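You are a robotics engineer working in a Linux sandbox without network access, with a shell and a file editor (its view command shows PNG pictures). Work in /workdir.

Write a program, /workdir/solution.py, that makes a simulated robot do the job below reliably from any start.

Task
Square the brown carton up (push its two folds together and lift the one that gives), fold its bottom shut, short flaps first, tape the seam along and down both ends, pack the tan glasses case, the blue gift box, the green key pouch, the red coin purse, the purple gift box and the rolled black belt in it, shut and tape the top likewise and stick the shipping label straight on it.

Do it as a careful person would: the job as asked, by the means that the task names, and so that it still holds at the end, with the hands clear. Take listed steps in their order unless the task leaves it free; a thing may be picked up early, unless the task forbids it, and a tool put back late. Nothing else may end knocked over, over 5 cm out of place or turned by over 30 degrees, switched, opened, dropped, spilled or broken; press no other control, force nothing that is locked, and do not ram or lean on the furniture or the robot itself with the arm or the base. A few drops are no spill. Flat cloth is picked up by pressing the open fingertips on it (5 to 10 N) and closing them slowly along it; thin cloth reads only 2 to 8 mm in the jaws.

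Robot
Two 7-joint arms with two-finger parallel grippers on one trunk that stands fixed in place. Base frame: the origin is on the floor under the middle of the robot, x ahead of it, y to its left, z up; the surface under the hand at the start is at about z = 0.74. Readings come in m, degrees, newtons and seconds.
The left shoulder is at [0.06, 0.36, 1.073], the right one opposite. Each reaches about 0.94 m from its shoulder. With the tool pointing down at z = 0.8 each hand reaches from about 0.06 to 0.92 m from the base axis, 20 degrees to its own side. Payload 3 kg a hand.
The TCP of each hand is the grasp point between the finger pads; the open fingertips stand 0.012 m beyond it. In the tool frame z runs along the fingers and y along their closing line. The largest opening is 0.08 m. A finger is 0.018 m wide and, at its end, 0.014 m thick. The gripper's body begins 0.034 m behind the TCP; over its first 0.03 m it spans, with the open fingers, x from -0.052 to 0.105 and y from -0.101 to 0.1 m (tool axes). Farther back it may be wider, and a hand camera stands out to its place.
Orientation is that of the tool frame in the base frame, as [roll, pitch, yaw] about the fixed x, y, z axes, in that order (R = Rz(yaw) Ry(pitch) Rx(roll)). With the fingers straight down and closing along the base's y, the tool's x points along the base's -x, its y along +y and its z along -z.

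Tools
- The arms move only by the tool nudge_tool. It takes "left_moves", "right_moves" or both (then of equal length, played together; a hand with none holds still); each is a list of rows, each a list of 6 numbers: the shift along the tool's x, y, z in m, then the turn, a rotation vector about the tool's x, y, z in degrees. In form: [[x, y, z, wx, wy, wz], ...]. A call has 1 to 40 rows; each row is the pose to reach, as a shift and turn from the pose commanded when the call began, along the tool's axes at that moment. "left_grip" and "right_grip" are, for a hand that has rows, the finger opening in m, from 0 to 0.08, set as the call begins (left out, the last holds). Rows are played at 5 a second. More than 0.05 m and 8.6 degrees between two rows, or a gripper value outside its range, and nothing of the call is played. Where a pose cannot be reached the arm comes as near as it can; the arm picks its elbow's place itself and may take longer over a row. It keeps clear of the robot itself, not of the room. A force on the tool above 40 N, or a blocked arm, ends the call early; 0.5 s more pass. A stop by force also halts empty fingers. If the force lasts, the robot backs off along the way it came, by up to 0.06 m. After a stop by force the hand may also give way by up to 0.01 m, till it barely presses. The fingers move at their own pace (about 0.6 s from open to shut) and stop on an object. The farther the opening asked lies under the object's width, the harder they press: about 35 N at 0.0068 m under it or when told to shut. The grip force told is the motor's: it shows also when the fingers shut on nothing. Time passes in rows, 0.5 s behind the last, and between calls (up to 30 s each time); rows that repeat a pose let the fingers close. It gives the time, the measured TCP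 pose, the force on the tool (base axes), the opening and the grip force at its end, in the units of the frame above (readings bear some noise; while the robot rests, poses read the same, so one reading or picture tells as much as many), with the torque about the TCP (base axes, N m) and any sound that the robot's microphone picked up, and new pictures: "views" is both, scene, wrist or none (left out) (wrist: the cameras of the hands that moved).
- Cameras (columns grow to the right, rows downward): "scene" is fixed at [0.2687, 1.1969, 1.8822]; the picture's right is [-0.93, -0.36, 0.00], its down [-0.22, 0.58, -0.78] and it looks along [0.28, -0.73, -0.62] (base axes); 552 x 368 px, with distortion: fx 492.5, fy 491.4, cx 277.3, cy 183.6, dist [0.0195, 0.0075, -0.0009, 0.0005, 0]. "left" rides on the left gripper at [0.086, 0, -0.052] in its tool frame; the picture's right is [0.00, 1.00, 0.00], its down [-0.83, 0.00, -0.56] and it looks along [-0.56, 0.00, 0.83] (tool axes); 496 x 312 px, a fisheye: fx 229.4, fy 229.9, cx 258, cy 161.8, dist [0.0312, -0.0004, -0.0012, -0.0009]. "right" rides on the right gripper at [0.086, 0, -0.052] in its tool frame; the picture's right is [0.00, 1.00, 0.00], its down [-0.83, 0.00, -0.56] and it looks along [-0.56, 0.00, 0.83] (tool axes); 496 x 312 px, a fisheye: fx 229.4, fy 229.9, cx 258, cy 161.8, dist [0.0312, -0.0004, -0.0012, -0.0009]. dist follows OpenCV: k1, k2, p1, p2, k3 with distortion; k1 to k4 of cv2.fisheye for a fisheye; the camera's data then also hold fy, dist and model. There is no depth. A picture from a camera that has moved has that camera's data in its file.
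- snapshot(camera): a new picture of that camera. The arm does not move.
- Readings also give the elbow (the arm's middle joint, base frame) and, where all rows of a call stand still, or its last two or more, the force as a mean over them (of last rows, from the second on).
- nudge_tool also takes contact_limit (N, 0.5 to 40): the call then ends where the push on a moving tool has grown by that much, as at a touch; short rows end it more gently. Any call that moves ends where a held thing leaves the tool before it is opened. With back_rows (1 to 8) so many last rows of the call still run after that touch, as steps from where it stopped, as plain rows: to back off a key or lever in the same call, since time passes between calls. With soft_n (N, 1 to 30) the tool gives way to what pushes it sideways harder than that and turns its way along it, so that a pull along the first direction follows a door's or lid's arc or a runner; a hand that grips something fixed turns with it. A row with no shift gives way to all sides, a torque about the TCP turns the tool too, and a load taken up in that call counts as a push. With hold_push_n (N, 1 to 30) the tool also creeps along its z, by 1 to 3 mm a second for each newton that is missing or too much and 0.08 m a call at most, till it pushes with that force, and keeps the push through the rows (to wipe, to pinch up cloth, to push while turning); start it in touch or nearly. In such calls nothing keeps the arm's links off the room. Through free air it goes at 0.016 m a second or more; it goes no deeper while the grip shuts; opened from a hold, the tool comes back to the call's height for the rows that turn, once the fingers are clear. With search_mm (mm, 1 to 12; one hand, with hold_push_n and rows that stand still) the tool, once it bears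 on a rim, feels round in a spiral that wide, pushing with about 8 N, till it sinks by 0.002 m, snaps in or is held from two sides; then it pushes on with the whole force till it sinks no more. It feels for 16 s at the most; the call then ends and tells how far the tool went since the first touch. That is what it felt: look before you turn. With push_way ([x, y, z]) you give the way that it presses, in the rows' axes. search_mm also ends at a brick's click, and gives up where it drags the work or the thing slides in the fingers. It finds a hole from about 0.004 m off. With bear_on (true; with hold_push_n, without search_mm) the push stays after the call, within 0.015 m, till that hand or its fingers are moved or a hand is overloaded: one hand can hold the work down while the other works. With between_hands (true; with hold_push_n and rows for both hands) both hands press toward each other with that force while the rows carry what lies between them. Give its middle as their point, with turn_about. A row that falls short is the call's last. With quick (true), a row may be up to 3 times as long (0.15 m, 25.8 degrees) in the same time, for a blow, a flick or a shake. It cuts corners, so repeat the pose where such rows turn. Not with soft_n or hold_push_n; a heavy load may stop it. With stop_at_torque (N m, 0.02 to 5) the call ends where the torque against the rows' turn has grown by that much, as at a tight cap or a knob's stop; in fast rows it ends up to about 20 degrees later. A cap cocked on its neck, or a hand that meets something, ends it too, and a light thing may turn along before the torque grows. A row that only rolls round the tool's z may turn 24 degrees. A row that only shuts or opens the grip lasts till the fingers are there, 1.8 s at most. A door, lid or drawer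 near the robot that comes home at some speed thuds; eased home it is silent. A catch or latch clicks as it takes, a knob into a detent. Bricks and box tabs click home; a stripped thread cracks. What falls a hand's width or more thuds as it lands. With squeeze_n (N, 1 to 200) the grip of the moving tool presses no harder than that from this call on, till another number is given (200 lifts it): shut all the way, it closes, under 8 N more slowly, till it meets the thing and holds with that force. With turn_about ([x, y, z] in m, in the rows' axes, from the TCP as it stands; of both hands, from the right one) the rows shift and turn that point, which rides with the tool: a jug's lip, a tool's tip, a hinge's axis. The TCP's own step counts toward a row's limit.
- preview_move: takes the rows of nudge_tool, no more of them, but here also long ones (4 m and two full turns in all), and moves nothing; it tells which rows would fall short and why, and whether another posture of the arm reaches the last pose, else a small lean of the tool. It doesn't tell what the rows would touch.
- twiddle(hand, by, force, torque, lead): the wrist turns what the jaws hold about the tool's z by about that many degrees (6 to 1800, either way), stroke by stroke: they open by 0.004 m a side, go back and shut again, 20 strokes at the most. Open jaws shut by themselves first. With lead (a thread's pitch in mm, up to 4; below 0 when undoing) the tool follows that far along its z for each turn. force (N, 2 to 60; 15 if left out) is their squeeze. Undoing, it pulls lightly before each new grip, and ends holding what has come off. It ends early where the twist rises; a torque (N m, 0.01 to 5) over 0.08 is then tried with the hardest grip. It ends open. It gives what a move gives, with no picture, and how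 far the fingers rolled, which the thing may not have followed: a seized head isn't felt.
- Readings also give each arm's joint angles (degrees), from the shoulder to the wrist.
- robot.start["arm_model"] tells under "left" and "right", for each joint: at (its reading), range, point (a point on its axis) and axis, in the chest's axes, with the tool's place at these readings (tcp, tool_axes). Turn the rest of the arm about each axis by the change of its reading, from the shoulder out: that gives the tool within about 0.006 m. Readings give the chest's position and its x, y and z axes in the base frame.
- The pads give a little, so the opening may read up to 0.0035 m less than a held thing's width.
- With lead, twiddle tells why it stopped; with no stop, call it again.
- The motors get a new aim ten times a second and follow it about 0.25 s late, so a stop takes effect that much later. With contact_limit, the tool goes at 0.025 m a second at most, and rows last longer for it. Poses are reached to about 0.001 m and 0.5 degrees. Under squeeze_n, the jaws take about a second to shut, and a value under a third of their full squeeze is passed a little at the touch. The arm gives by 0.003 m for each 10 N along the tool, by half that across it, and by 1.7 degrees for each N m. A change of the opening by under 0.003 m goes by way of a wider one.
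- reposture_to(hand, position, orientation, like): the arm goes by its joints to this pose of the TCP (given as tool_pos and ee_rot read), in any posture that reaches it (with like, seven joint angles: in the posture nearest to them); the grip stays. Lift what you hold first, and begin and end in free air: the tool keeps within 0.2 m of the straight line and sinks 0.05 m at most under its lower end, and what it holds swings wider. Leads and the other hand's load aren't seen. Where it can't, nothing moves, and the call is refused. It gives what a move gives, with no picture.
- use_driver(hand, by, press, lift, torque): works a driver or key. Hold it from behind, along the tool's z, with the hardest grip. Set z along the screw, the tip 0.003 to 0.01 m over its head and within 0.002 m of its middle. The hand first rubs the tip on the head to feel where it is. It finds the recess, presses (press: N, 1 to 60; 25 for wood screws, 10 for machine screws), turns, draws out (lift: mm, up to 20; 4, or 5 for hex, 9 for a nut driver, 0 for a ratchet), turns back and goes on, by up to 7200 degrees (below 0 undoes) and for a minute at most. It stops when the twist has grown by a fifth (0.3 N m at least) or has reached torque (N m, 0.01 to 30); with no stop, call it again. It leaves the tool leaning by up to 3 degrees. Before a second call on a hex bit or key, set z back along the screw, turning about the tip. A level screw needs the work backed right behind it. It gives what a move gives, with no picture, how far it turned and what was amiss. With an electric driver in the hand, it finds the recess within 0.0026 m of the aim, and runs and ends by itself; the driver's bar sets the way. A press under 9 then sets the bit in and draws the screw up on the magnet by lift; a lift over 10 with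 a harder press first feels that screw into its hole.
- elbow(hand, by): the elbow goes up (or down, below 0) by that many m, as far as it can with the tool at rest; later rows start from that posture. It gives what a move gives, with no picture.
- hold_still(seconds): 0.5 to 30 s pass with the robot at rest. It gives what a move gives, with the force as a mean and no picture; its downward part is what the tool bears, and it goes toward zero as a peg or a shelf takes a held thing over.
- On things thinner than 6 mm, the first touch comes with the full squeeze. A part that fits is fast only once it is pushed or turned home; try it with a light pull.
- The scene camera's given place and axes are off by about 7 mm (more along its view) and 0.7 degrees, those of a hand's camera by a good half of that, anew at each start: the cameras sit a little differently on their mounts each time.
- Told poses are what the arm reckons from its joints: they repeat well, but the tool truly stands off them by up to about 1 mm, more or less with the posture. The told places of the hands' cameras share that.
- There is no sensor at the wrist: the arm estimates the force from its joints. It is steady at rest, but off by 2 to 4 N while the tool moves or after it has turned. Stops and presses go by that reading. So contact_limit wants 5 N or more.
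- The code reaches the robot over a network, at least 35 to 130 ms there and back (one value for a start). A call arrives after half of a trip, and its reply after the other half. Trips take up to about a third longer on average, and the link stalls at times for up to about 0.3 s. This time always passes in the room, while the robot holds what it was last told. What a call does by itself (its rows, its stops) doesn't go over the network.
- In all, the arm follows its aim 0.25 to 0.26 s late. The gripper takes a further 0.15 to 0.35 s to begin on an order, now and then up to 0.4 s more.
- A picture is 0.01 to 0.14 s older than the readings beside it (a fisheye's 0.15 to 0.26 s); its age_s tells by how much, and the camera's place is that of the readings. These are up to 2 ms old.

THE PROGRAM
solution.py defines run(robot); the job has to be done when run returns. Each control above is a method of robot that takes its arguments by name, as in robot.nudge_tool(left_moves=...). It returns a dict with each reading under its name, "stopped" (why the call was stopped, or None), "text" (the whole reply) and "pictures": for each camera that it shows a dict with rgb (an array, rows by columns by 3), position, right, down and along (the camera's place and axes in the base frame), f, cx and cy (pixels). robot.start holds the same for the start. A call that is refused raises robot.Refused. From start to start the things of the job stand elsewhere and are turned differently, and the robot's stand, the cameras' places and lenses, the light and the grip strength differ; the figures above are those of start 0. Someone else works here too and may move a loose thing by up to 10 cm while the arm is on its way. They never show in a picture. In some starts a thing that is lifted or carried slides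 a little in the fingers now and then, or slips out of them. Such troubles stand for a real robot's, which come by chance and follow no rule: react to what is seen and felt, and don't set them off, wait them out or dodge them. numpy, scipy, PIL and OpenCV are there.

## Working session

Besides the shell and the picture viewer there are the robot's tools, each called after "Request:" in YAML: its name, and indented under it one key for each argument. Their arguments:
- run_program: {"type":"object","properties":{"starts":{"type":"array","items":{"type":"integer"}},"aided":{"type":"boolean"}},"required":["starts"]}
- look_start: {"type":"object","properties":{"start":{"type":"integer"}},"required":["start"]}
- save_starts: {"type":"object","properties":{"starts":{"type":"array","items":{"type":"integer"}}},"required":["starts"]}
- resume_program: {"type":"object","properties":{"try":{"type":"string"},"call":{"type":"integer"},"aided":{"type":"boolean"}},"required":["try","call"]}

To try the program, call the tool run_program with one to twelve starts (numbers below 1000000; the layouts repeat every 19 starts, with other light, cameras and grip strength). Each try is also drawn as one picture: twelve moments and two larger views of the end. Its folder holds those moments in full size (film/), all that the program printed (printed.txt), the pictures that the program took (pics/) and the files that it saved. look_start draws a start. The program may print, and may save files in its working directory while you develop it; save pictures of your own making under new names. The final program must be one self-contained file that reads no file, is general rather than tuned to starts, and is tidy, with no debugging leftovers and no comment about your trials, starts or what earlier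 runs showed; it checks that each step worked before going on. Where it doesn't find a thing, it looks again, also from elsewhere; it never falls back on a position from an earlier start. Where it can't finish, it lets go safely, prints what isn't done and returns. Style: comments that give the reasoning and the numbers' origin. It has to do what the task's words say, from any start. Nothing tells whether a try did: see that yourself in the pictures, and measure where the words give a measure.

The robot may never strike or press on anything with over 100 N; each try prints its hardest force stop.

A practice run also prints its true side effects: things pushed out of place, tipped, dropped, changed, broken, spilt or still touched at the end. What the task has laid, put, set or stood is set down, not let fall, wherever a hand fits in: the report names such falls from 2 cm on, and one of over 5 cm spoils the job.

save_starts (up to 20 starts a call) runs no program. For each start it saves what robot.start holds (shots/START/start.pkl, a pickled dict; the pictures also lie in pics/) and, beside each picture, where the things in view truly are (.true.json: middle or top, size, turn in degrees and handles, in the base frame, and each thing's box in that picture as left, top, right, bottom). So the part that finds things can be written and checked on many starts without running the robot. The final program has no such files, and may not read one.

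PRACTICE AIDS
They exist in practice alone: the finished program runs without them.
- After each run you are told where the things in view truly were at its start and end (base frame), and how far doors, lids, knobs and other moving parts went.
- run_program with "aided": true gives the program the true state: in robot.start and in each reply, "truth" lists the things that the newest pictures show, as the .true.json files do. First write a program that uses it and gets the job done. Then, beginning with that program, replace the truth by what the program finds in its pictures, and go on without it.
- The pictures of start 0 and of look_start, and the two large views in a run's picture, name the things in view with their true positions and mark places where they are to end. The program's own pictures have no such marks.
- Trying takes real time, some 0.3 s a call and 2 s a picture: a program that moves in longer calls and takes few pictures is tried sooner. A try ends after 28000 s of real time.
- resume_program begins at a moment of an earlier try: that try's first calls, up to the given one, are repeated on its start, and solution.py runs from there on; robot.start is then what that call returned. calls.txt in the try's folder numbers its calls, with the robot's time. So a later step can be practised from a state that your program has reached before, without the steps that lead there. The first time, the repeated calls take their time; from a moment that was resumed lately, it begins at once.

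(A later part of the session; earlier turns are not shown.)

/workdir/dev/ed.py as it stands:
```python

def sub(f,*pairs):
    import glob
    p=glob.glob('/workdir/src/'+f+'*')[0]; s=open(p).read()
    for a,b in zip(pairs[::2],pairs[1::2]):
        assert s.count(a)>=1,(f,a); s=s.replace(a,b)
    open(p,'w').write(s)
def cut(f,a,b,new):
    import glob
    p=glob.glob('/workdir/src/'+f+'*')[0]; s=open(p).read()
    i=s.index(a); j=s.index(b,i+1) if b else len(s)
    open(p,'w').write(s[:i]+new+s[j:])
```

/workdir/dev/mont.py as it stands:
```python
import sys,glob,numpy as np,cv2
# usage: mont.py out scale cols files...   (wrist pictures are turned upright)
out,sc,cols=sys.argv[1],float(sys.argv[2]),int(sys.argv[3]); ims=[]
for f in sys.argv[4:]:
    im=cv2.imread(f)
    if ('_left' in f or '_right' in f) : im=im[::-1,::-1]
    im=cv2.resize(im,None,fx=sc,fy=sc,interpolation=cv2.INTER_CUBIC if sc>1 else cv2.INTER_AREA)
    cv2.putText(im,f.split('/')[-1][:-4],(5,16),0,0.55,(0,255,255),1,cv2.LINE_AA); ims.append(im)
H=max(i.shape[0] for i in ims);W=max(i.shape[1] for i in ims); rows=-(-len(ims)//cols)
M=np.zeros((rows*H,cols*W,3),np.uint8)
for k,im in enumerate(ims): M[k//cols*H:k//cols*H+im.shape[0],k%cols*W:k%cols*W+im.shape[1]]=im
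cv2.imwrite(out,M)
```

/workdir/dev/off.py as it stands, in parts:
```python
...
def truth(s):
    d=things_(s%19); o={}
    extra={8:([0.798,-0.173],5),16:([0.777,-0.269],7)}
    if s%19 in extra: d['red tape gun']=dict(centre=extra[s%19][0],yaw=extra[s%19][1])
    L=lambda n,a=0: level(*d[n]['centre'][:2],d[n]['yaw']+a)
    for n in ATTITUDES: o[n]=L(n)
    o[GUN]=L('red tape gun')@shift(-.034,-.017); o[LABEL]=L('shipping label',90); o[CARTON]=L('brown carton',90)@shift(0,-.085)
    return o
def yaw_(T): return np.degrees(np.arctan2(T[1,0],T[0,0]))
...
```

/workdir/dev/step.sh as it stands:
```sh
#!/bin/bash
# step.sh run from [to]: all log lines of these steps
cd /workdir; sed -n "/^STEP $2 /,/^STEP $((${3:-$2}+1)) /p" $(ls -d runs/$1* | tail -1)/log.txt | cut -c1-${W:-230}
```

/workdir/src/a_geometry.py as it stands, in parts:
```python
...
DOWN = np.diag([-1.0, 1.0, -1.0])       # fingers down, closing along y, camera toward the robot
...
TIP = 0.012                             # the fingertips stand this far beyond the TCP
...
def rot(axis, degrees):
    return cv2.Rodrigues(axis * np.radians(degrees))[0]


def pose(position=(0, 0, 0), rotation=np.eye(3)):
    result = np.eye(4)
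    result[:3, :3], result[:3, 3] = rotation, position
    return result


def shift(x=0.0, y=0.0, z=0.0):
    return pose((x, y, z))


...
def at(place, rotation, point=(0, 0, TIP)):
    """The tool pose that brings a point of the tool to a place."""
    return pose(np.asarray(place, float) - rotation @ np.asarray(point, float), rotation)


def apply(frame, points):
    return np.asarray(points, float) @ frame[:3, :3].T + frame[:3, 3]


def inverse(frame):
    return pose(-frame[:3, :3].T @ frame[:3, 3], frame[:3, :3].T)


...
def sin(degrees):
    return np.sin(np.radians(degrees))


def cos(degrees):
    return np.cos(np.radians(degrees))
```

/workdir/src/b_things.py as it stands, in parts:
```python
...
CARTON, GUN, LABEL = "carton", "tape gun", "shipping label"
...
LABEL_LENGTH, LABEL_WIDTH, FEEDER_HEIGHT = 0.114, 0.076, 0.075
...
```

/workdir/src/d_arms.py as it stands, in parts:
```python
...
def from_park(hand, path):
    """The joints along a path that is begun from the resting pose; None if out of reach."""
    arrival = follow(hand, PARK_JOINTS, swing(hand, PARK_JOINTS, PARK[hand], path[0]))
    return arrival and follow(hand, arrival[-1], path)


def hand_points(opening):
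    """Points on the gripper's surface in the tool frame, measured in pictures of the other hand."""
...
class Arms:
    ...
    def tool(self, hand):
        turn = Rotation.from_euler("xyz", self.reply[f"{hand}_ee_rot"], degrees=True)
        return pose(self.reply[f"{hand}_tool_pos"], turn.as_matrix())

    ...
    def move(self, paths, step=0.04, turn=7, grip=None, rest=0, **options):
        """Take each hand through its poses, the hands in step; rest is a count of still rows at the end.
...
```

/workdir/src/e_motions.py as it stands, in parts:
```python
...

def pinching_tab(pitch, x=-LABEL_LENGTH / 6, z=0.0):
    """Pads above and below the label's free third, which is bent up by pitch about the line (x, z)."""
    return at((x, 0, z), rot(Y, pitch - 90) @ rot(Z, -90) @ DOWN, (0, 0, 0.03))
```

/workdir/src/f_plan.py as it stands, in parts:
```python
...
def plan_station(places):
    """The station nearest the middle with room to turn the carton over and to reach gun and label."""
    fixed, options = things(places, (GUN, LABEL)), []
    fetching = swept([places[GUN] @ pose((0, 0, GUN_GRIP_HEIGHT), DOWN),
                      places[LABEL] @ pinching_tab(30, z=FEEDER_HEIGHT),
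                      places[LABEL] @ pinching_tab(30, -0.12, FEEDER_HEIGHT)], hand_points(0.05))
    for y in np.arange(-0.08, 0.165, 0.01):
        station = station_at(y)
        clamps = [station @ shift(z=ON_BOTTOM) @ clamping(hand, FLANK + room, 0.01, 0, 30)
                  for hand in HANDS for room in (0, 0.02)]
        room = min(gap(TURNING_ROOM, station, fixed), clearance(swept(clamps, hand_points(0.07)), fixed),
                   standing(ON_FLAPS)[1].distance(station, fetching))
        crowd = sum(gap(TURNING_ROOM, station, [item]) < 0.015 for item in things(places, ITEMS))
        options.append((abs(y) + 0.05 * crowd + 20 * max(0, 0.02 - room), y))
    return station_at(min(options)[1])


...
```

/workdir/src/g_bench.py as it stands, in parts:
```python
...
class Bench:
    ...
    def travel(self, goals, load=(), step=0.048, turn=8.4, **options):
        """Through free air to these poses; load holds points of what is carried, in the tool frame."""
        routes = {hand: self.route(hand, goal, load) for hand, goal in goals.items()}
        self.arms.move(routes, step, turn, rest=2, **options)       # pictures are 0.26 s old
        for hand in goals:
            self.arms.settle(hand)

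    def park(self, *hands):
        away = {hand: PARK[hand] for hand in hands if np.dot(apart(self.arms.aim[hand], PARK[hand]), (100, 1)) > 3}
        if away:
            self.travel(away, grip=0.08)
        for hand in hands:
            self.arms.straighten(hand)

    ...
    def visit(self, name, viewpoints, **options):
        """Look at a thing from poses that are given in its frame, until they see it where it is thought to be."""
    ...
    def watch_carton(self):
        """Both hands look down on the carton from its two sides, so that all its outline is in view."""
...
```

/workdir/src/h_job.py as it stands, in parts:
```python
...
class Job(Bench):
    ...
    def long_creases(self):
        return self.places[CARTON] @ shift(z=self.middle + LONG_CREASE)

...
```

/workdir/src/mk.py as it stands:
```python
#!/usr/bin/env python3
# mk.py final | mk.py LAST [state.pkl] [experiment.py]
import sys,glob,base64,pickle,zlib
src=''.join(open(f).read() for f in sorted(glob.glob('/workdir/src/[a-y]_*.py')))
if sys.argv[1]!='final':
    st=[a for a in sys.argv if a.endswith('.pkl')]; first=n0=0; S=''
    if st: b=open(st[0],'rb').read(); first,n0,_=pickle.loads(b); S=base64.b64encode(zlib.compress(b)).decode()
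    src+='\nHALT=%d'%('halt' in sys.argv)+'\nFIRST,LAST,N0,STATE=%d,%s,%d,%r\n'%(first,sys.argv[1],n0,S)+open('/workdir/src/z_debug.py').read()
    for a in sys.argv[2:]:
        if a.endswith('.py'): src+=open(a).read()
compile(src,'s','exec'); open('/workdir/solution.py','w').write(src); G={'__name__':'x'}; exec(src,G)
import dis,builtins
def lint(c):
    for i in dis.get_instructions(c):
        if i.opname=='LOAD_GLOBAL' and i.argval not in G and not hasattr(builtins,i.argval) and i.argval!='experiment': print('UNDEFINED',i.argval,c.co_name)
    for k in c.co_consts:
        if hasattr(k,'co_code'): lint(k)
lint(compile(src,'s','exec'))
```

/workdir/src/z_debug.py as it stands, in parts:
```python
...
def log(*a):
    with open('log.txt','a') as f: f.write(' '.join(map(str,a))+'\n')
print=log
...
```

View /workdir/runs/056_start129/film.png

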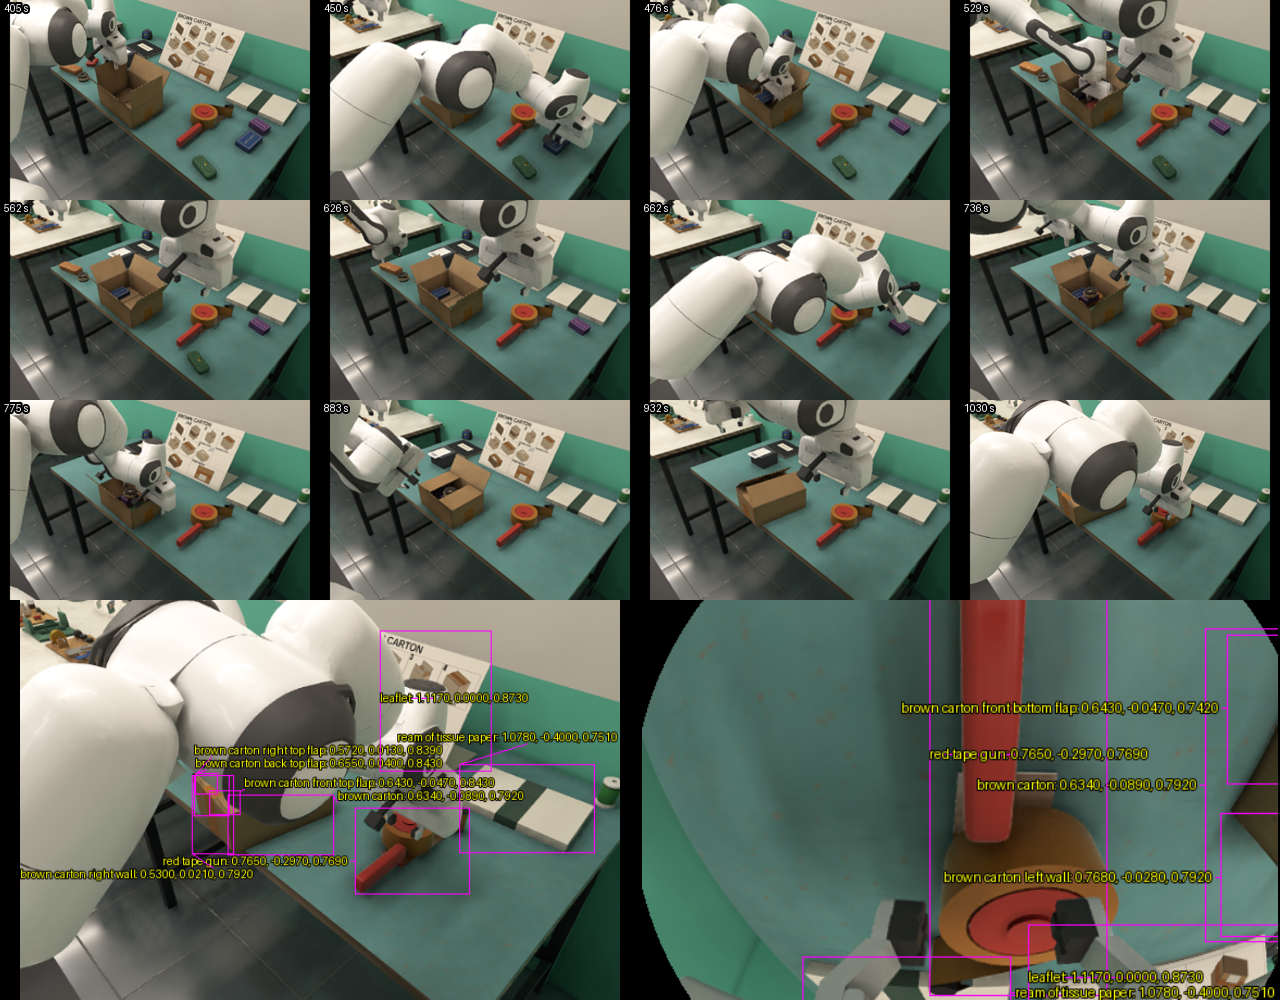

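```bash
cd /workdir && dev/step.sh 056 18 21 | cut -c1-150; ls runs/056_start129/ | grep state | tr '\n' ' '
```

```text
STEP 18 fold the short top flaps @316
 c317 t731 |L 611 186 1067 F0,3,0 w80 |R 612 -194 1068 F-1,1,1 w80 
LOC carton (642 -3 -92.2) err(-1 3 1) off 1 f0.85
 c320 t736 |L 678 238 976 F1,1,-1 w80 |R 660 -245 976 F0,-1,1 w80 
 c321 t741 |L 676 118 856 F0,3,3 w80 |R 664 -124 856 F-4,-1,4 w80 
 c322 t744 |L 675 123 807 F-1,-8,3 w80 |R 665 -131 808 F4,6,4 w80 
 c323 t775 hold_still |L 675 123 807 F-1,-8,3 w80 |R 665 -131 808 F2,6,3 w80 
 c324 t805 hold_still |L 675 123 807 F-1,-8,3 w80 |R 664 -131 808 F2,6,4 w80 
 c325 t836 hold_still |L 675 123 807 F0,-7,2 w80 |R 664 -132 808 F2,5,4 w80 
 c326 t866 hold_still |L 675 123 807 F-1,-7,2 w80 |R 664 -132 808 F0,4,4 w80 
 c327 t869 |L 675 139 896 F0,-2,0 w80 |R 664 -148 895 F1,2,0 w80 
STEP 19 turn the top's seam to the robot @327
 c328 t874 |L 612 187 1068 F0,2,1 w80 |R 613 -194 1068 F0,2,0 w80 
 c329 snap ltf=87 rtf=88
LOC carton (642 -3 -92.9) err(-1 4 0) off 1 f0.83
 c331 t879 |L 561 380 1081 F-2,-2,0 w80 
 c332 t883 |R 481 4 954 F0,1,2 w50 
 c333 t884 |R 517 4 904 F-1,0,1 w50 
 c334 t887 |R 517 3 903 F-1,1,1 w3 
 c335 t892 |R 628 -85 915 F-1,1,1 w3 
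 c336 t894 |R 628 -84 915 F-1,2,1 w50 
 c337 t894 |R 627 -85 984 F0,2,2 w50 
STEP 20 fold the long top flaps @337
 c338 t900 |L 614 190 1067 F0,3,3 w80 |R 616 -189 1068 F1,2,0 w80 
 c339 snap ftf=-13
LOC carton (649 -1 -11.8) off 4 f0.86
 c341 t903 |L 683 162 976 F2,3,3 w80 |R 615 -164 975 F-1,2,1 w80 
 c342 t906 |L 670 102 905 F1,5,2 w80 |R 627 -102 905 F-2,-2,1 w80 
 c343 t910 |L 656 29 866 F1,4,6 w80 |R 643 -30 865 F-1,-3,5 w80 
 c344 t921 hold_still |L 655 28 865 F1,3,4 w80 |R 643 -30 865 F1,-2,4 w80 
 c345 t923 |L 666 82 903 F1,-1,-1 w80 |R 631 -83 903 F1,0,0 w80 
STEP 21 tape the top @345
 c346 t926 |L 619 189 1068 F0,0,-1 w80 |R 619 -190 1068 F0,1,-1 w80 
 c347 snap ftf=50 btf=50 rtf=89 ltf=89
LOC carton (648 -4 -11.8) off 4 f0.84
 c349 t932 |R 560 -380 1081 F1,1,-1 w80 
 c350 t936 |L 587 9 964 F-1,-4,-3 w80 
 c351 t938 |L 587 8 861 F0,-3,10 w79 
 c352 t942 |R 716 -317 960 F0,-1,-1 w80 
 c353 snap rtf=90 btf=89 ftf=89
LOC tape (723 -316 0.9) off 8 f0.96
 c354 t943 |R 723 -316 809 F1,-1,0 w45 
 c355 t945 |R 723 -316 770 F-1,2,0 w45 
 c356 t947 |R 724 -316 769 F-1,2,1 w24 
 c357 t948 |R 736 -316 769 F-3,1,2 w24 
 c358 t949 |R 736 -316 769 F-2,0,1 w22 T-0.2,0.0,-0.1 w21.8 
 c360 t952 |R 736 -316 819 F-1,0,-4 w22 T-0.3,0.2,-0.1 w21.8 
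 c361 t960 |R 814 -263 1043 F0,3,-6 w22 T0.4,-0.1,-0.5 w21.8 
droop -0.5568719968643397
 c363 t963 |R 832 -42 955 F0,1,-5 w22 T0.4,-0.1,-0.4 w21.8 
 c364 t964 |R 818 -40 954 F0,3,-4 w22 T0.2,0.1,-0.6 w21.8 
 c365 t966 |R 809 -38 980 F3,1,-6 w22 T0.2,-0.8,-0.7 w22.2 rip, snap, rip
 c366 t969 |R 806 -37 1008 F4,2,-6 w22 T0.2,-0.9,-0.7 w22.2 rip
 c367 t973 |R 790 -33 1034 F-1,3,-5 w22 T0.3,-0.1,-0.5 w21.8 
 c368 t974 |R 790 -33 1034 F-1,2,-6 w22 T0.2,-0.1,-0.7 w21.8 
 c369 t975 |R 790 -33 1031 F-1,1,-5 w22 T0.2,-0.1,-0.6 w21.8 
 c370 t976 |R 790 -33 1030 F-1,2,-4 w22 T0.2,-0.2,-0.7 w21.8 
 c371 t977 |R 790 -33 1029 F-2,3,-4 w22 T0.2,-0.2,-0.7 w21.8 
 c372 t979 |R 790 -33 1028 F-1,2,-5 w22 T0.1,-0.1,-0.7 w21.8 
 c373 t980 |R 791 -33 1027 F0,1,-5 w22 T0.3,-0.0,-0.4 w21.8 
 c374 t981 |R 791 -33 1027 F0,1,-4 w22 T0.2,-0.1,-0.5 w21.8 
 c375 t982 |R 791 -33 1026 F0,1,0 w22 T0.2,0.0,-0.5 w21.8 rip
 c376 t985 |R 722 -18 1026 F1,2,2 w22 T0.4,0.0,-0.4 w21.8 rip, rip
 c377 t990 |L 691 53 876 F0,0,-2 w80 rip
 c378 t991 |L 691 53 860 F0,1,9 w80 
 c379 t998 |R 415 47 979 F-2,2,1 w22 T0.2,-0.5,-0.5 w21.8 rip, rip, rip, rip
 c380 t1003 |R 355 60 889 F-1,1,-4 w22 T0.2,0.0,-0.2 w21.8 
 c381 t1004 |R 355 60 890 F-2,1,-4 w22 T0.2,0.1,-0.3 w21.8 
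 c382 t1005 |R 358 60 889 F-2,2,-5 w22 T0.3,0.1,-0.3 w21.8 
 c383 t1007 |R 360 59 889 F-5,3,-5 w22 T0.3,0.2,-0.3 w21.8 
 c384 t1008 |R 361 59 889 F-7,2,-4 w22 T0.2,0.3,-0.4 w21.8 rip
 c385 t1010 |R 360 59 857 F-6,3,-5 w22 T0.2,0.3,-0.4 w21.8 rip, snap, rip
 c386 t1012 |R 412 48 924 F-2,2,-4 w22 T0.3,0.0,-0.5 w22.2 
 c387 t1013 |R 424 45 933 F-3,3,-6 w22 T0.2,0.2,-0.6 w22.2 
 c388 t1013 |R 436 43 941 F-5,2,-5 w22 T0.2,0.4,-0.6 w22.2 snap
 c389 t1015 |R 386 53 945 F0,1,-4 w22 T0.2,0.0,-0.4 w22.2 
 c390 t1017 |R 430 -156 1014 F-2,1,-5 w22 T0.2,0.0,-0.7 w21.8 
 c391 t1023 |R 735 -315 879 F-1,2,-4 w22 T-0.2,0.2,-0.2 w21.8 
 c392 t1025 |R 736 -315 781 F0,1,-4 w22 T-0.2,0.3,0.0 w21.8 
 c393 t1026 |R 737 -315 771 F-2,1,0 w22 T-0.2,-0.5,-0.1 w21.8 
 c394 t1028 |R 737 -315 770 F-1,1,0 w45 
 c395 t1029 |R 736 -315 839 F-2,0,1 w45 
 c396 t1030 |L 690 52 926 F-1,1,-1 w80 
END @396
state_151.pkl state_158.pkl state_190.pkl state_219.pkl state_240.pkl state_258.pkl state_273.pkl state_302.pkl state_316.pkl state_327.pkl state_337.pkl state_345.pkl state_396.pkl 
```

```bash
cd /workdir; grep -h -B0 "snap" runs/050_start*/log.txt | grep rip | cut -c1-120; cat dev/e23.py | head -40; cat > /tmp/t.py <<'EOF'
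exec(open('/workdir/dev/off.py').read())
for s in range(19):
    P=truth(s); L=P[LABEL]; st=plan_station(P); o=[]
    for p in (20,25,30,35,40,45):
        r=from_park('left',[shift(z=.1)@L@pinching_tab(p,-.07,FEEDER_HEIGHT),L@pinching_tab(p,-.07,FEEDER_HEIGHT),L@pinching_tab(p,z=FEEDER_HEIGHT)])
        o.append('%4d'%min(q[5] for q in r) if r else '   -')
    top=st@shift(z=.105)
    for p in (45,50,55,60):
        r=from_park('left',[top@shift(0,-.044)@pinching_tab(p,x,z) for x,z in ((.03,.15),(.03,.07),(-.019,0),(-.05,.05))])
        o.append('|%4d'%min(q[5] for q in r) if r else '|   -')
    print(s,'%.3f %.3f %5.0f'%(*L[:2,3],yaw_(L)),'st %.2f'%st[1,3],*o)
EOF
python3 /tmp/t.py
```

```text
def run(robot):
    b=Bot(robot); c=np.array([0.83,0.53,0.815])
    b.go(left=[look(c,0.25,rot(Y,-20)@DOWN)]); b.snap('left')
    for t in b.truth:
        if 'shipping' in t['name']: L=pose(t['centre'],rot(Z,t['yaw']+90))
    t=23; R=rot(Y,t-90)@rot(Z,-90)@DOWN; T=L@at([-0.032,0,0],R,(0,0,0.019))
    b.go(left=[L@pose([-0.08,0,0.15],rot(Y,-20)@rot(Z,-90)@DOWN),pose([0,0,0.1])@T@pose([0,0,-0.04]),T@pose([0,0,-0.04])],left_grip=0.04,right=[pose([0.6,-0.1,1.05],DOWN),pose([0.6,0.1,1.0],rot(Z,60)@DOWN),look(c-[0.08,0,0.0],0.4,rot(Z,70)@rot(Y,-42)@DOWN)])
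    print(b.last['left_joint angles'])
    b.go(left=T,step=0.01); b.rep('at','L'); b.snap('left')
    b.go(left=T,left_grip=0,squeeze_n=7); b.rep('shut','L'); tr(b,('right','left'),('label',))
    d=L[:3,:3]@[-1,0,0.3]
    for k in (0.003,0.006,0.01,0.015,0.02,0.03):
        b.go(left=pose(d*k)@T,step=0.002); b.rep('pull','L'); tr(b,('left',),('shipping',))
    b.go(left=pose([-0.03,0,0.08])@T); tr(b,('right','left'),('label',))
    b.go(left=b.cmd['left'],left_grip=0.04); b.rep('open','L'); tr(b,('left',),('shipping',))
0 0.876 0.267   -12 st -0.00    -    -    -    -  -26  -19 |  13 |  10 |   9 |  12
1 0.790 0.422   -15 st -0.00    -    -    -    -    -    - |  13 |  10 |   9 |  12
2 0.848 0.300     0 st -0.00    -    -    -    -    -  -24 |  13 |  10 |   9 |  12
3 0.848 0.300     0 st -0.00    -    -    -    -    -  -24 |  13 |  10 |   9 |  12
4 0.839 0.538    -7 st 0.16    -    -    -    -    -  -13 |   9 |   7 |   4 |   1
5 0.868 0.401     1 st 0.07    -    -    -    -  -29  -21 |  12 |   9 |   6 |   7
6 0.847 0.284     1 st -0.00    -    -    -    -    -  -24 |  13 |  10 |   9 |  12
7 0.873 0.543   -28 st 0.12    -    -    -    -   27   26 |  10 |   8 |   4 |   3
8 0.787 0.442    -1 st 0.04    -    -    -    -    -    - |  12 |   9 |   7 |   9
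9 0.853 0.395    -3 st 0.01    -    -    -    -    -  -22 |  13 |  10 |   8 |  11
10 0.769 0.365     8 st -0.00    -    -    -    -    6    - |  13 |  10 |   9 |  12
11 0.848 0.450     0 st 0.03    -    -    -    -  -29  -22 |  13 |  10 |   7 |   9
12 0.848 0.450     0 st 0.03    -    -    -    -  -29  -22 |  13 |  10 |   7 |   9
13 0.821 0.357     8 st 0.01    -    -   18    -    -  -29 |  13 |  10 |   8 |  11
14 0.856 0.486   -18 st 0.04    -    -    -    -    -    5 |  12 |   9 |   7 |   9
15 0.848 0.350     0 st -0.00    -    -    -    -    -  -24 |  13 |  10 |   9 |  12
16 0.830 0.424   -11 st -0.00    -    -    -    -    -  -25 |  13 |  10 |   9 |  12
17 0.857 0.453    15 st 0.05    -    -    -    -    -  -22 |  12 |   9 |   6 |   8
18 0.848 0.350     0 st -0.00    -    -    -    -    -  -24 |  13 |  10 |   9 |  12
```

```bash
cd /workdir && cat > /tmp/e.py <<'EOF'
exec(open('/workdir/dev/ed.py').read())
cut('e_','def pinching_tab',None,'''# The label bends like three stiff thirds; the first stands out over the feeder's edge. Any flatter
# than this pitch, the wrist runs out of range and the gripper's body meets the carton's top.
TAB, TAB_PITCH, TAB_HELD = LABEL_LENGTH / 3, 55, 0.018


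def pinching_tab(bend=TAB_PITCH):
    """(tool, opening) with the tab's end on the lower pad, while the tab is bent up by this angle.

    The frame is at the middle of the flat label. The tab is flush with the pads when they meet.
    """
    opening = 2 * TAB * sin(TAB_PITCH - bend)
    end = (-TAB / 2 - TAB * cos(bend), 0, TAB * sin(bend))
    return at(end, rot(Y, TAB_PITCH - 90) @ rot(Z, -90) @ DOWN, (0, -opening / 2, TIP - TAB_HELD)), opening


''')
sub('f_','''                      places[LABEL] @ pinching_tab(30, z=FEEDER_HEIGHT),
                      places[LABEL] @ pinching_tab(30, -0.12, FEEDER_HEIGHT)], hand_points(0.05))''','''                      places[LABEL] @ shift(-0.02, 0, FEEDER_HEIGHT) @ pinching_tab(0)[0]], hand_points(0.06))''')
EOF
python3 /tmp/e.py; cat > /tmp/t.py <<'EOF'
exec(open('/workdir/dev/off.py').read())
print(pinching_tab(0),pinching_tab())
for s in range(19):
    P=truth(s); L=P[LABEL]@shift(z=FEEDER_HEIGHT); st=plan_station(P); o=[]
    T0=pinching_tab(0)[0]; T1=pinching_tab()[0]
    top=st@shift(0,-.044,.105)
    for path in ([L@shift(-.02,0,.08)@T0,L@shift(-.02)@T0,L@T0,L@T1,L@shift(-.03,0,.03)@T1,L@shift(-.03,0,.13)@T1,top@shift(.05,0,.11)@T1,top@shift(.05,0,.07)@T1,top@T1,top@T1@shift(z=-.05)],):
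        r=from_park('left',path)
        o.append((np.min(r,0).round(),np.max(r,0).round()) if r else '   -')
    print(s,'%.3f %.3f %5.0f'%(*L[:2,3],yaw_(L)),'st %.2f'%st[1,3],*o)
EOF
python3 /tmp/t.py
```

```text
(array([[-5.01585965e-17,  8.19152044e-01,  5.73576436e-01,
        -2.80601587e-02],
       [ 1.00000000e+00,  6.12323400e-17,  0.00000000e+00,
         1.90602667e-18],
       [-3.51214273e-17,  5.73576436e-01, -8.19152044e-01,
         1.29392475e-02],
       [ 0.00000000e+00,  0.00000000e+00,  0.00000000e+00,
         1.00000000e+00]]), np.float64(0.062255555365963375)) (array([[-5.01585965e-17,  8.19152044e-01,  5.73576436e-01,
        -3.73544460e-02],
       [ 1.00000000e+00,  6.12323400e-17,  0.00000000e+00,
         0.00000000e+00],
       [-3.51214273e-17,  5.73576436e-01, -8.19152044e-01,
         2.62128654e-02],
       [ 0.00000000e+00,  0.00000000e+00,  0.00000000e+00,
         1.00000000e+00]]), np.float64(0.0))
0 0.876 0.267   -12 st -0.00 (array([ -6.,  24., -36.,  89., -35.,  -1., -94.]), array([ 70.,  53.,  12., 125.,  -6.,  15., -26.]))
1 0.790 0.422   -15 st -0.00 (array([ -31.,   15.,  -42.,  109.,   -1.,   -4., -152.]), array([ 81.,  43.,  29., 128.,  36.,  13., -55.]))
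2 0.848 0.300     0 st -0.00 (array([  1.,  22., -27.,  97., -51.,  -3., -69.]), array([ 60.,  48.,   2., 123., -19.,  16., -14.]))
3 0.848 0.300     0 st -0.00 (array([  1.,  22., -27.,  97., -51.,  -3., -69.]), array([ 60.,  48.,   2., 123., -19.,  16., -14.]))
4 0.839 0.538    -7 st 0.16 (array([ -32.,   12.,  -56.,   93.,  -13.,  -14., -139.]), array([ 84.,  51.,  21., 147.,  22.,  15., -54.]))
5 0.868 0.401     1 st 0.07 (array([-11.,  18., -46.,  93., -46.,  -7., -87.]), array([ 74.,  51.,   8., 133.,  -8.,  11., -18.]))
6 0.847 0.284     1 st -0.00 (array([  4.,  22., -24.,  97., -54.,  -3., -64.]), array([ 57.,  48.,   1., 122., -22.,  17., -12.]))
7 0.873 0.543   -28 st 0.12 (array([ -31.,   14.,  -50.,   74.,   -3.,  -12., -166.]), array([ 83.,  58.,  17., 143.,  34.,  35., -61.]))
8 0.787 0.442    -1 st 0.04 (array([ -22.,   14.,  -45.,  112.,  -20.,  -11., -109.]), array([ 78.,  42.,  16., 132.,   8.,  11., -39.]))
9 0.853 0.395    -3 st 0.01 (array([-14.,  20., -38.,  97., -32.,  -3., -97.]), array([ 72.,  49.,  11., 127.,  -2.,  14., -29.]))
10 0.769 0.365     8 st -0.00 (array([  6.,  15., -22., 109., -56., -13., -55.]), array([ 55.,  40.,  -5., 128., -28.,  17., -10.]))
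11 0.848 0.450     0 st 0.03 (array([ -18.,   18.,  -42.,   97.,  -30.,   -4., -100.]), array([ 75.,  49.,  12., 130.,   1.,  12., -31.]))
12 0.848 0.450     0 st 0.03 (array([ -18.,   18.,  -42.,   97.,  -30.,   -4., -100.]), array([ 75.,  49.,  12., 130.,   1.,  12., -31.]))
13 0.821 0.357     8 st 0.01 (array([  2.,  19., -23., 104., -58.,  -6., -58.]), array([ 55.,  45.,  -4., 123., -25.,  17.,  -8.]))
14 0.856 0.486   -18 st 0.04 (array([ -30.,   17.,  -45.,   89.,   -4.,   -6., -151.]), array([ 82.,  52.,  22., 133.,  27.,  20., -55.]))
15 0.848 0.350     0 st -0.00 (array([ -5.,  21., -31.,  98., -44.,  -4., -79.]), array([ 65.,  48.,   5., 124., -13.,  16., -19.]))
16 0.830 0.424   -11 st -0.00 (array([ -25.,   18.,  -41.,  101.,   -9.,   -3., -130.]), array([ 78.,  47.,  22., 127.,  17.,  13., -47.]))
17 0.857 0.453    15 st 0.05 (array([ -5.,  18., -29.,  94., -64.,  -1., -62.]), array([ 57.,  50.,  -2., 128., -21.,  14.,  -2.]))
18 0.848 0.350     0 st -0.00 (array([ -5.,  21., -31.,  98., -44.,  -4., -79.]), array([ 65.,  48.,   5., 124., -13.,  16., -19.]))
```

```bash
cd /workdir && cat > dev/x1.py <<'EOF'
def lab(job,cam='right',frame=None):
    job.arms.robot.snapshot(camera=cam); F=inverse(frame if frame is not None else job.arms.tool('left'))
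    for n,t in job.arms.robot.fresh.items():
        if 'label' in n: log('   ',n,(apply(F,t['centre'])*1000).round(1),{k:v for k,v in t.items() if k not in('name','centre','box','size','top')})
def side(p,d,yaw,lean):
    R=rot(Z,yaw)@rot(Y,-lean)@DOWN; c=R@np.array([.086,0,-.052]); a=R@np.array([-.56,0,.83]); return pose(np.array(p)-d*a-c,R)
EOF
cat > dev/x2.py <<'EOF'
def experiment(job):
    a=job.arms
    job.watch_carton()
    top=job.long_creases()
    job.park('right')
    job.visit(LABEL,{'left':pose((-0.03,0,0.24),rot(Y,-10)@rot(Z,-90)@DOWN)},grip=0.08)
    L=job.places[LABEL]@shift(z=FEEDER_HEIGHT)
    job.travel({'right':side(L[:3,3]-[.04,0,0],.36,90,62)})
    T0,w=pinching_tab(0)
    a.move({'left':[L@shift(-.02,0,.06)@T0,L@shift(-.02,0,-.003)@T0]},grip=w)
    a.move({'left':L@shift(0,0,-.002)@T0},step=.005,rest=2); lab(job,frame=L)
    for b in (20,38,55):
        T,w=pinching_tab(b); a.move({'left':L@T},grip=w,step=.003,rest=4,squeeze_n=10); lab(job,frame=L)
    T=L@pinching_tab()[0]
    for k in (.004,.008,.014,.03):
        a.move({'left':L@shift(-k*.8,0,k*.6)@pinching_tab()[0]},step=.002,rest=2); lab(job)
    a.move({'left':L@shift(-.03,0,.1)@pinching_tab()[0]},step=.02,rest=2); lab(job); lab(job,'left')
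EOF
src/mk.py 22 runs/056_start129/state_396.pkl dev/x1.py dev/x2.py
```

```text
(no output)
```

Request:
resume_program:
  try: "056_start129"
  call: 396
  aided: true

```text
start 129: the program ran to its end; ended at 1060 s after 18 calls; force stops 1, the hardest at 59 N; side effects: order purse on the floor; picture: runs/057_start129/film.png
truly, at the start (base frame, m): tan glasses case middle [0.608, 0.483, 0.756], turned -77.0 degrees; brown carton inside top [0.693, 0.085, 0.828], turned -90.0 degrees; blue gift box middle [0.819, -0.485, 0.751], turned 177.0 degrees; green key pouch middle [0.603, -0.438, 0.751], turned 75.0 degrees; red coin purse middle [0.736, 0.469, 0.752], turned 40.0 degrees; purple gift box middle [0.919, -0.475, 0.754], turned -99.0 degrees; rolled black belt middle [0.61, 0.356, 0.755], turned -43.0 degrees; shipping label middle [0.848, 0.35, 0.815], turned -90.0 degrees; brown carton back bottom flap middle [0.644, -0.085, 0.752], turned to 0.0 degrees (shut 90.0, open 0.0); brown carton right bottom flap middle [0.648, -0.12, 0.745], turned to -0.0 degrees (shut 90.0, open 0.0); brown carton back wall middle [0.738, -0.085, 0.752], turned to 178.0 degrees (shut 90.0, open 0.0); brown carton right wall middle [0.738, -0.12, 0.745], turned to 2.0 degrees (shut 90.0, open 0.0); red tape gun middle [0.752, -0.3, 0.769], turned 0.0 degrees; brown carton right top flap middle [0.828, -0.12, 0.745], turned to -0.0 degrees (shut 90.0, open 0.0); brown carton back top flap middle [0.832, -0.085, 0.752], turned to 0.0 degrees (shut 90.0, open 0.0); brown carton front bottom flap middle [0.644, 0.085, 0.742], turned to 0.0 degrees (shut 90.0, open 0.0)
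truly, at the end (base frame, m): tan glasses case middle [0.643, 0.013, 0.756], turned -1.0 degrees; blue gift box middle [0.761, -0.426, 0.751], turned 174.0 degrees; green key pouch middle [0.603, -0.438, 0.751], turned 75.0 degrees; purple gift box middle [0.639, 0.005, 0.786], turned 178.0 degrees; rolled black belt middle [0.642, -0.003, 0.815], turned -37.0 degrees; shipping label middle [0.848, 0.35, 0.815], turned -90.0 degrees; red tape gun middle [0.779, -0.294, 0.769], turned 1.0 degrees; label feeder middle [0.874, 0.35, 0.777], turned -90.0 degrees
truly, parts that move: brown carton back bottom flap turns from 90 (shut) to 0 (open) degrees: 0 at the start, 0 to 89.9 on the way, 89.8 at the end; brown carton right bottom flap turns from 90 (shut) to 0 (open) degrees: -0 at the start, -0 to 89.9 on the way, 89.9 at the end; brown carton back wall turns from 90 (shut) to 0 (open) degrees: 178 at the start, 92.2 to 178 on the way, 92.2 at the end; brown carton right wall turns from 90 (shut) to 0 (open) degrees: 2 at the start, 2 to 87.8 on the way, 87.8 at the end; brown carton right top flap turns from 90 (shut) to 0 (open) degrees: -0 at the start, -68.7 to 0.1 on the way, -32.8 at the end; brown carton back top flap turns from 90 (shut) to 0 (open) degrees: 0 at the start, -40.1 to 0 on the way, -36.8 at the end; brown carton front bottom flap turns from 90 (shut) to 0 (open) degrees: 0 at the start, 0 to 90.1 on the way, 90.1 at the end; brown carton front top flap turns from 90 (shut) to 0 (open) degrees: -32.5 at the start, -32.5 to -32.5 on the way, -32.5 at the end
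```

```bash
cd /workdir; R=runs/$(ls runs | tail -1); cat $R/log.txt | cut -c1-250; ls $R/pics | tail -16
```

```text
 c397 t1032 |L 618 186 1041 F-2,0,-2 w80 |R 618 -191 1053 F-1,2,0 w80 
LOC carton (648 -4 -11.8) err(267 177 65) off None f0.05 s0.05
 c400 t1038 |L 552 500 1079 F-3,-3,-2 w80 |R 550 -60 1080 F-1,1,-2 w80 
 c403 t1041 |L 548 140 1080 F-2,-2,-3 w80 |R 551 -420 1079 F-1,0,-2 w80 
 c406 t1046 |L 719 331 1080 F-2,2,-2 w80 |R 720 -240 1078 F-1,2,-2 w80 
 c409 t1054 |L 681 300 1121 F-2,-5,-5 w80 |R 680 -200 1121 F2,-1,-1 w80 
 c412 t1060 |L 719 580 1120 F-1,-1,-1 w80 |R 719 -481 1119 F-1,0,-1 w80 
SURVEY s0.05 s0.05 s0.03
END @414
455_left.json
455_left.png
456_right.json
456_right.png
458_left.json
458_left.png
459_right.json
459_right.png
461_left.json
461_left.png
462_right.json
462_right.png
464_left.json
464_left.png
465_right.json
465_right.png
```

```bash
cd /workdir; sed -i 's/^    job.watch_carton()/    job.look_around()/; /top=job.long_creases/d' dev/x2.py; src/mk.py 22 dev/x1.py dev/x2.py
```

```text
(no output)
```

Request:
run_program:
  starts: [2]
  aided: true

```text
start 2: the program ran to its end; ended at 67 s after 33 calls; force stops 0; side effects: order label is still touched; picture: runs/058_start2/film.png
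truly, at the start (base frame, m): brown carton middle [0.738, 0.035, 0.742], turned -90.0 degrees; tan glasses case middle [0.737, 0.368, 0.756], turned 106.0 degrees; brown carton inside top [0.693, 0.035, 0.828], turned -90.0 degrees; blue gift box middle [0.707, -0.547, 0.751], turned -17.0 degrees; green key pouch middle [0.595, -0.501, 0.751], turned 97.0 degrees; red coin purse middle [0.735, 0.24, 0.752], turned -167.0 degrees; purple gift box middle [0.88, -0.517, 0.754], turned 151.0 degrees; rolled black belt middle [0.64, 0.277, 0.755], turned 103.0 degrees; shipping label middle [0.848, 0.3, 0.815], turned -90.0 degrees; brown carton right bottom flap middle [0.648, -0.17, 0.745], turned to -0.0 degrees (shut 90.0, open 0.0); brown carton back bottom flap middle [0.644, -0.135, 0.752], turned to 0.0 degrees (shut 90.0, open 0.0); brown carton left bottom flap middle [0.648, 0.07, 0.749], turned to 0.0 degrees (shut 90.0, open 0.0); brown carton back wall middle [0.738, -0.135, 0.752], turned to 178.0 degrees (shut 90.0, open 0.0); brown carton front bottom flap middle [0.644, 0.035, 0.742], turned to 0.0 degrees (shut 90.0, open 0.0); red tape gun middle [0.752, -0.35, 0.769], turned 0.0 degrees; brown carton left wall middle [0.738, 0.07, 0.749], turned to 2.0 degrees (shut 90.0, open 0.0)
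truly, at the end (base frame, m): brown carton middle [0.738, 0.035, 0.742], turned -90.0 degrees; tan glasses case middle [0.737, 0.368, 0.756], turned 106.0 degrees; brown carton inside top [0.693, 0.035, 0.828], turned -90.0 degrees; blue gift box middle [0.707, -0.547, 0.751], turned -17.0 degrees; red coin purse middle [0.735, 0.24, 0.752], turned -167.0 degrees; rolled black belt middle [0.64, 0.277, 0.755], turned 103.0 degrees; shipping label middle [0.805, 0.299, 0.897], turned -90.0 degrees; brown carton front top flap middle [0.832, 0.035, 0.742], turned to 0.0 degrees (shut 90.0, open 0.0); brown carton left top flap middle [0.828, 0.07, 0.749], turned to 0.0 degrees (shut 90.0, open 0.0); brown carton left wall middle [0.738, 0.07, 0.749], turned to 2.0 degrees (shut 90.0, open 0.0); brown carton back top flap middle [0.832, -0.135, 0.752], turned to 0.0 degrees (shut 90.0, open 0.0); brown carton left bottom flap middle [0.648, 0.07, 0.749], turned to 0.0 degrees (shut 90.0, open 0.0); brown carton front bottom flap middle [0.644, 0.035, 0.742], turned to 0.0 degrees (shut 90.0, open 0.0); label feeder middle [0.873, 0.3, 0.777], turned -90.0 degrees; brown carton back wall middle [0.738, -0.135, 0.752], turned to 178.0 degrees (shut 90.0, open 0.0); brown carton back bottom flap middle [0.644, -0.135, 0.752], turned to 0.0 degrees (shut 90.0, open 0.0)
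truly, parts that move: brown carton right bottom flap turns from 90 (shut) to 0 (open) degrees: -0 at the start, -0 to -0 on the way, -0 at the end; brown carton back bottom flap turns from 90 (shut) to 0 (open) degrees: 0 at the start, 0 to 0 on the way, 0 at the end; brown carton left bottom flap turns from 90 (shut) to 0 (open) degrees: 0 at the start, 0 to 0 on the way, 0 at the end; brown carton back wall turns from 90 (shut) to 0 (open) degrees: 178 at the start, 178 to 178 on the way, 178 at the end; brown carton front bottom flap turns from 90 (shut) to 0 (open) degrees: 0 at the start, 0 to 0 on the way, 0 at the end; brown carton left wall turns from 90 (shut) to 0 (open) degrees: 2 at the start, 2 to 2 on the way, 2 at the end; brown carton back top flap turns from 90 (shut) to 0 (open) degrees: 0 at the start, 0 to 0 on the way, 0 at the end; brown carton left top flap turns from 90 (shut) to 0 (open) degrees: 0 at the start, 0 to 0 on the way, 0 at the end
```

```bash
cd /workdir; R=runs/$(ls runs | tail -1); cat $R/log.txt | cut -c1-250; ls $R/pics/*.png | tail -11 | xargs python3 dev/mont.py /tmp/m.png 1 3
```

```text
 c1 t3 |L 550 500 1080 F-1,-1,0 w80 |R 550 -60 1080 F1,2,-2 w80 
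 c2 snap bw=178 lw=2
 c4 t6 |L 550 140 1080 F-2,0,-1 w80 |R 551 -420 1079 F0,0,-1 w80 
 c7 t12 |L 721 330 1080 F0,-7,8 w80 |R 720 -239 1080 F-2,0,0 w80 
 c9 snap rw=2
SURVEY 6 cart(0 -0 -0) tape(-0 -0 0) ship(-0 0 0) gree(-0 0 -1) red (-0 0 0) tan (-1 0 -1) purp(0 -0 -1) blue(0 -0 1) roll(1 0 -0)
 c10 t40 |R 559 -379 1081 F0,2,-1 w80 
 c11 t43 |L 818 300 981 F-2,-6,7 w80 
LOC shipping (849 300 0.0) err(1 -0 0) off 1 f1.00
 c13 t48 |R 809 29 830 F-1,0,-2 w80 
 c14 t50 |L 801 301 825 F-2,-7,6 w62 
 c15 t52 |L 821 301 825 F-5,-7,7 w62 
    shipping label [-0.9  0.1  0. ] {'yaw': -90.0, 'tilt': 0, 'foot_top_z': [0.814, 0.816]}
    label feeder [ 25.1   0.1 -38. ] {'yaw': -90.0, 'tilt': 0, 'foot_top_z': [0.74, 0.815]}
 c17 t54 |L 816 300 836 F-3,-6,6 w44 
    shipping label [0.1 0.1 7. ] {'yaw': -90.0, 'tilt': 0, 'foot_top_z': [0.815, 0.828]}
    label feeder [ 25.1   0.1 -38. ] {'yaw': -90.0, 'tilt': 0, 'foot_top_z': [0.74, 0.815]}
 c19 t56 |L 812 300 840 F-2,-6,7 w23 
    shipping label [ 3.1  0.1 12. ] {'yaw': -90.0, 'tilt': 0, 'foot_top_z': [0.815, 0.839]}
    label feeder [ 25.1   0.1 -38. ] {'yaw': -90.0, 'tilt': 0, 'foot_top_z': [0.74, 0.815]}
 c21 t58 |L 811 300 841 F-4,-6,8 w0 
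    shipping label [ 7.1  0.1 16. ] {'yaw': -90.0, 'tilt': 1, 'foot_top_z': [0.815, 0.847]}
    label feeder [ 25.1   0.1 -38. ] {'yaw': -90.0, 'tilt': 0, 'foot_top_z': [0.74, 0.815]}
 c23 t59 |L 808 300 843 F-3,-7,8 w0 
    shipping label [-0.4 30.7 33.8] {'yaw': -90.0, 'tilt': 7, 'foot_top_z': [0.815, 0.851]}
    label feeder [-0.5 14.8 91.1] {'yaw': -90.0, 'tilt': 0, 'foot_top_z': [0.74, 0.815]}
 c25 t60 |L 805 300 846 F-2,-6,6 w0 
    shipping label [ 0.1 29.9 35.2] {'yaw': -90.0, 'tilt': 8, 'foot_top_z': [0.815, 0.852]}
    label feeder [-0.  16.1 95.1] {'yaw': -90.0, 'tilt': 0, 'foot_top_z': [0.74, 0.815]}
 c27 t62 |L 801 300 849 F-2,-7,5 w0 
    shipping label [-0.3 28.1 36.8] {'yaw': -90.0, 'tilt': 14, 'foot_top_z': [0.815, 0.856]}
    label feeder [ -0.5  17.8 100.3] {'yaw': -90.0, 'tilt': 0, 'foot_top_z': [0.74, 0.815]}
 c29 t65 |L 788 300 859 F-2,-6,6 w0 
    shipping label [-0.9 24.3 39.9] {'yaw': -90.0, 'tilt': 25, 'foot_top_z': [0.815, 0.865]}
    label feeder [-1.000e-01  2.260e+01  1.156e+02] {'yaw': -90.0, 'tilt': 0, 'foot_top_z': [0.74, 0.815]}
 c31 t67 |L 782 300 941 F-2,-6,8 w0 
    shipping label [-0.6 -5.4 48.5] {'yaw': -90.0, 'tilt': 63, 'foot_top_z': [0.848, 0.947]}
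    label feeder [ 1.000e-01 -1.910e+01  1.866e+02] {'yaw': -90.0, 'tilt': 0, 'foot_top_z': [0.74, 0.815]}
    shipping label [-0.6 -6.  49.3] {'yaw': -90.0, 'tilt': 63, 'foot_top_z': [0.848, 0.947]}
    label feeder [ 1.000e-01 -1.910e+01  1.866e+02] {'yaw': -90.0, 'tilt': 0, 'foot_top_z': [0.74, 0.815]}
END @33
```

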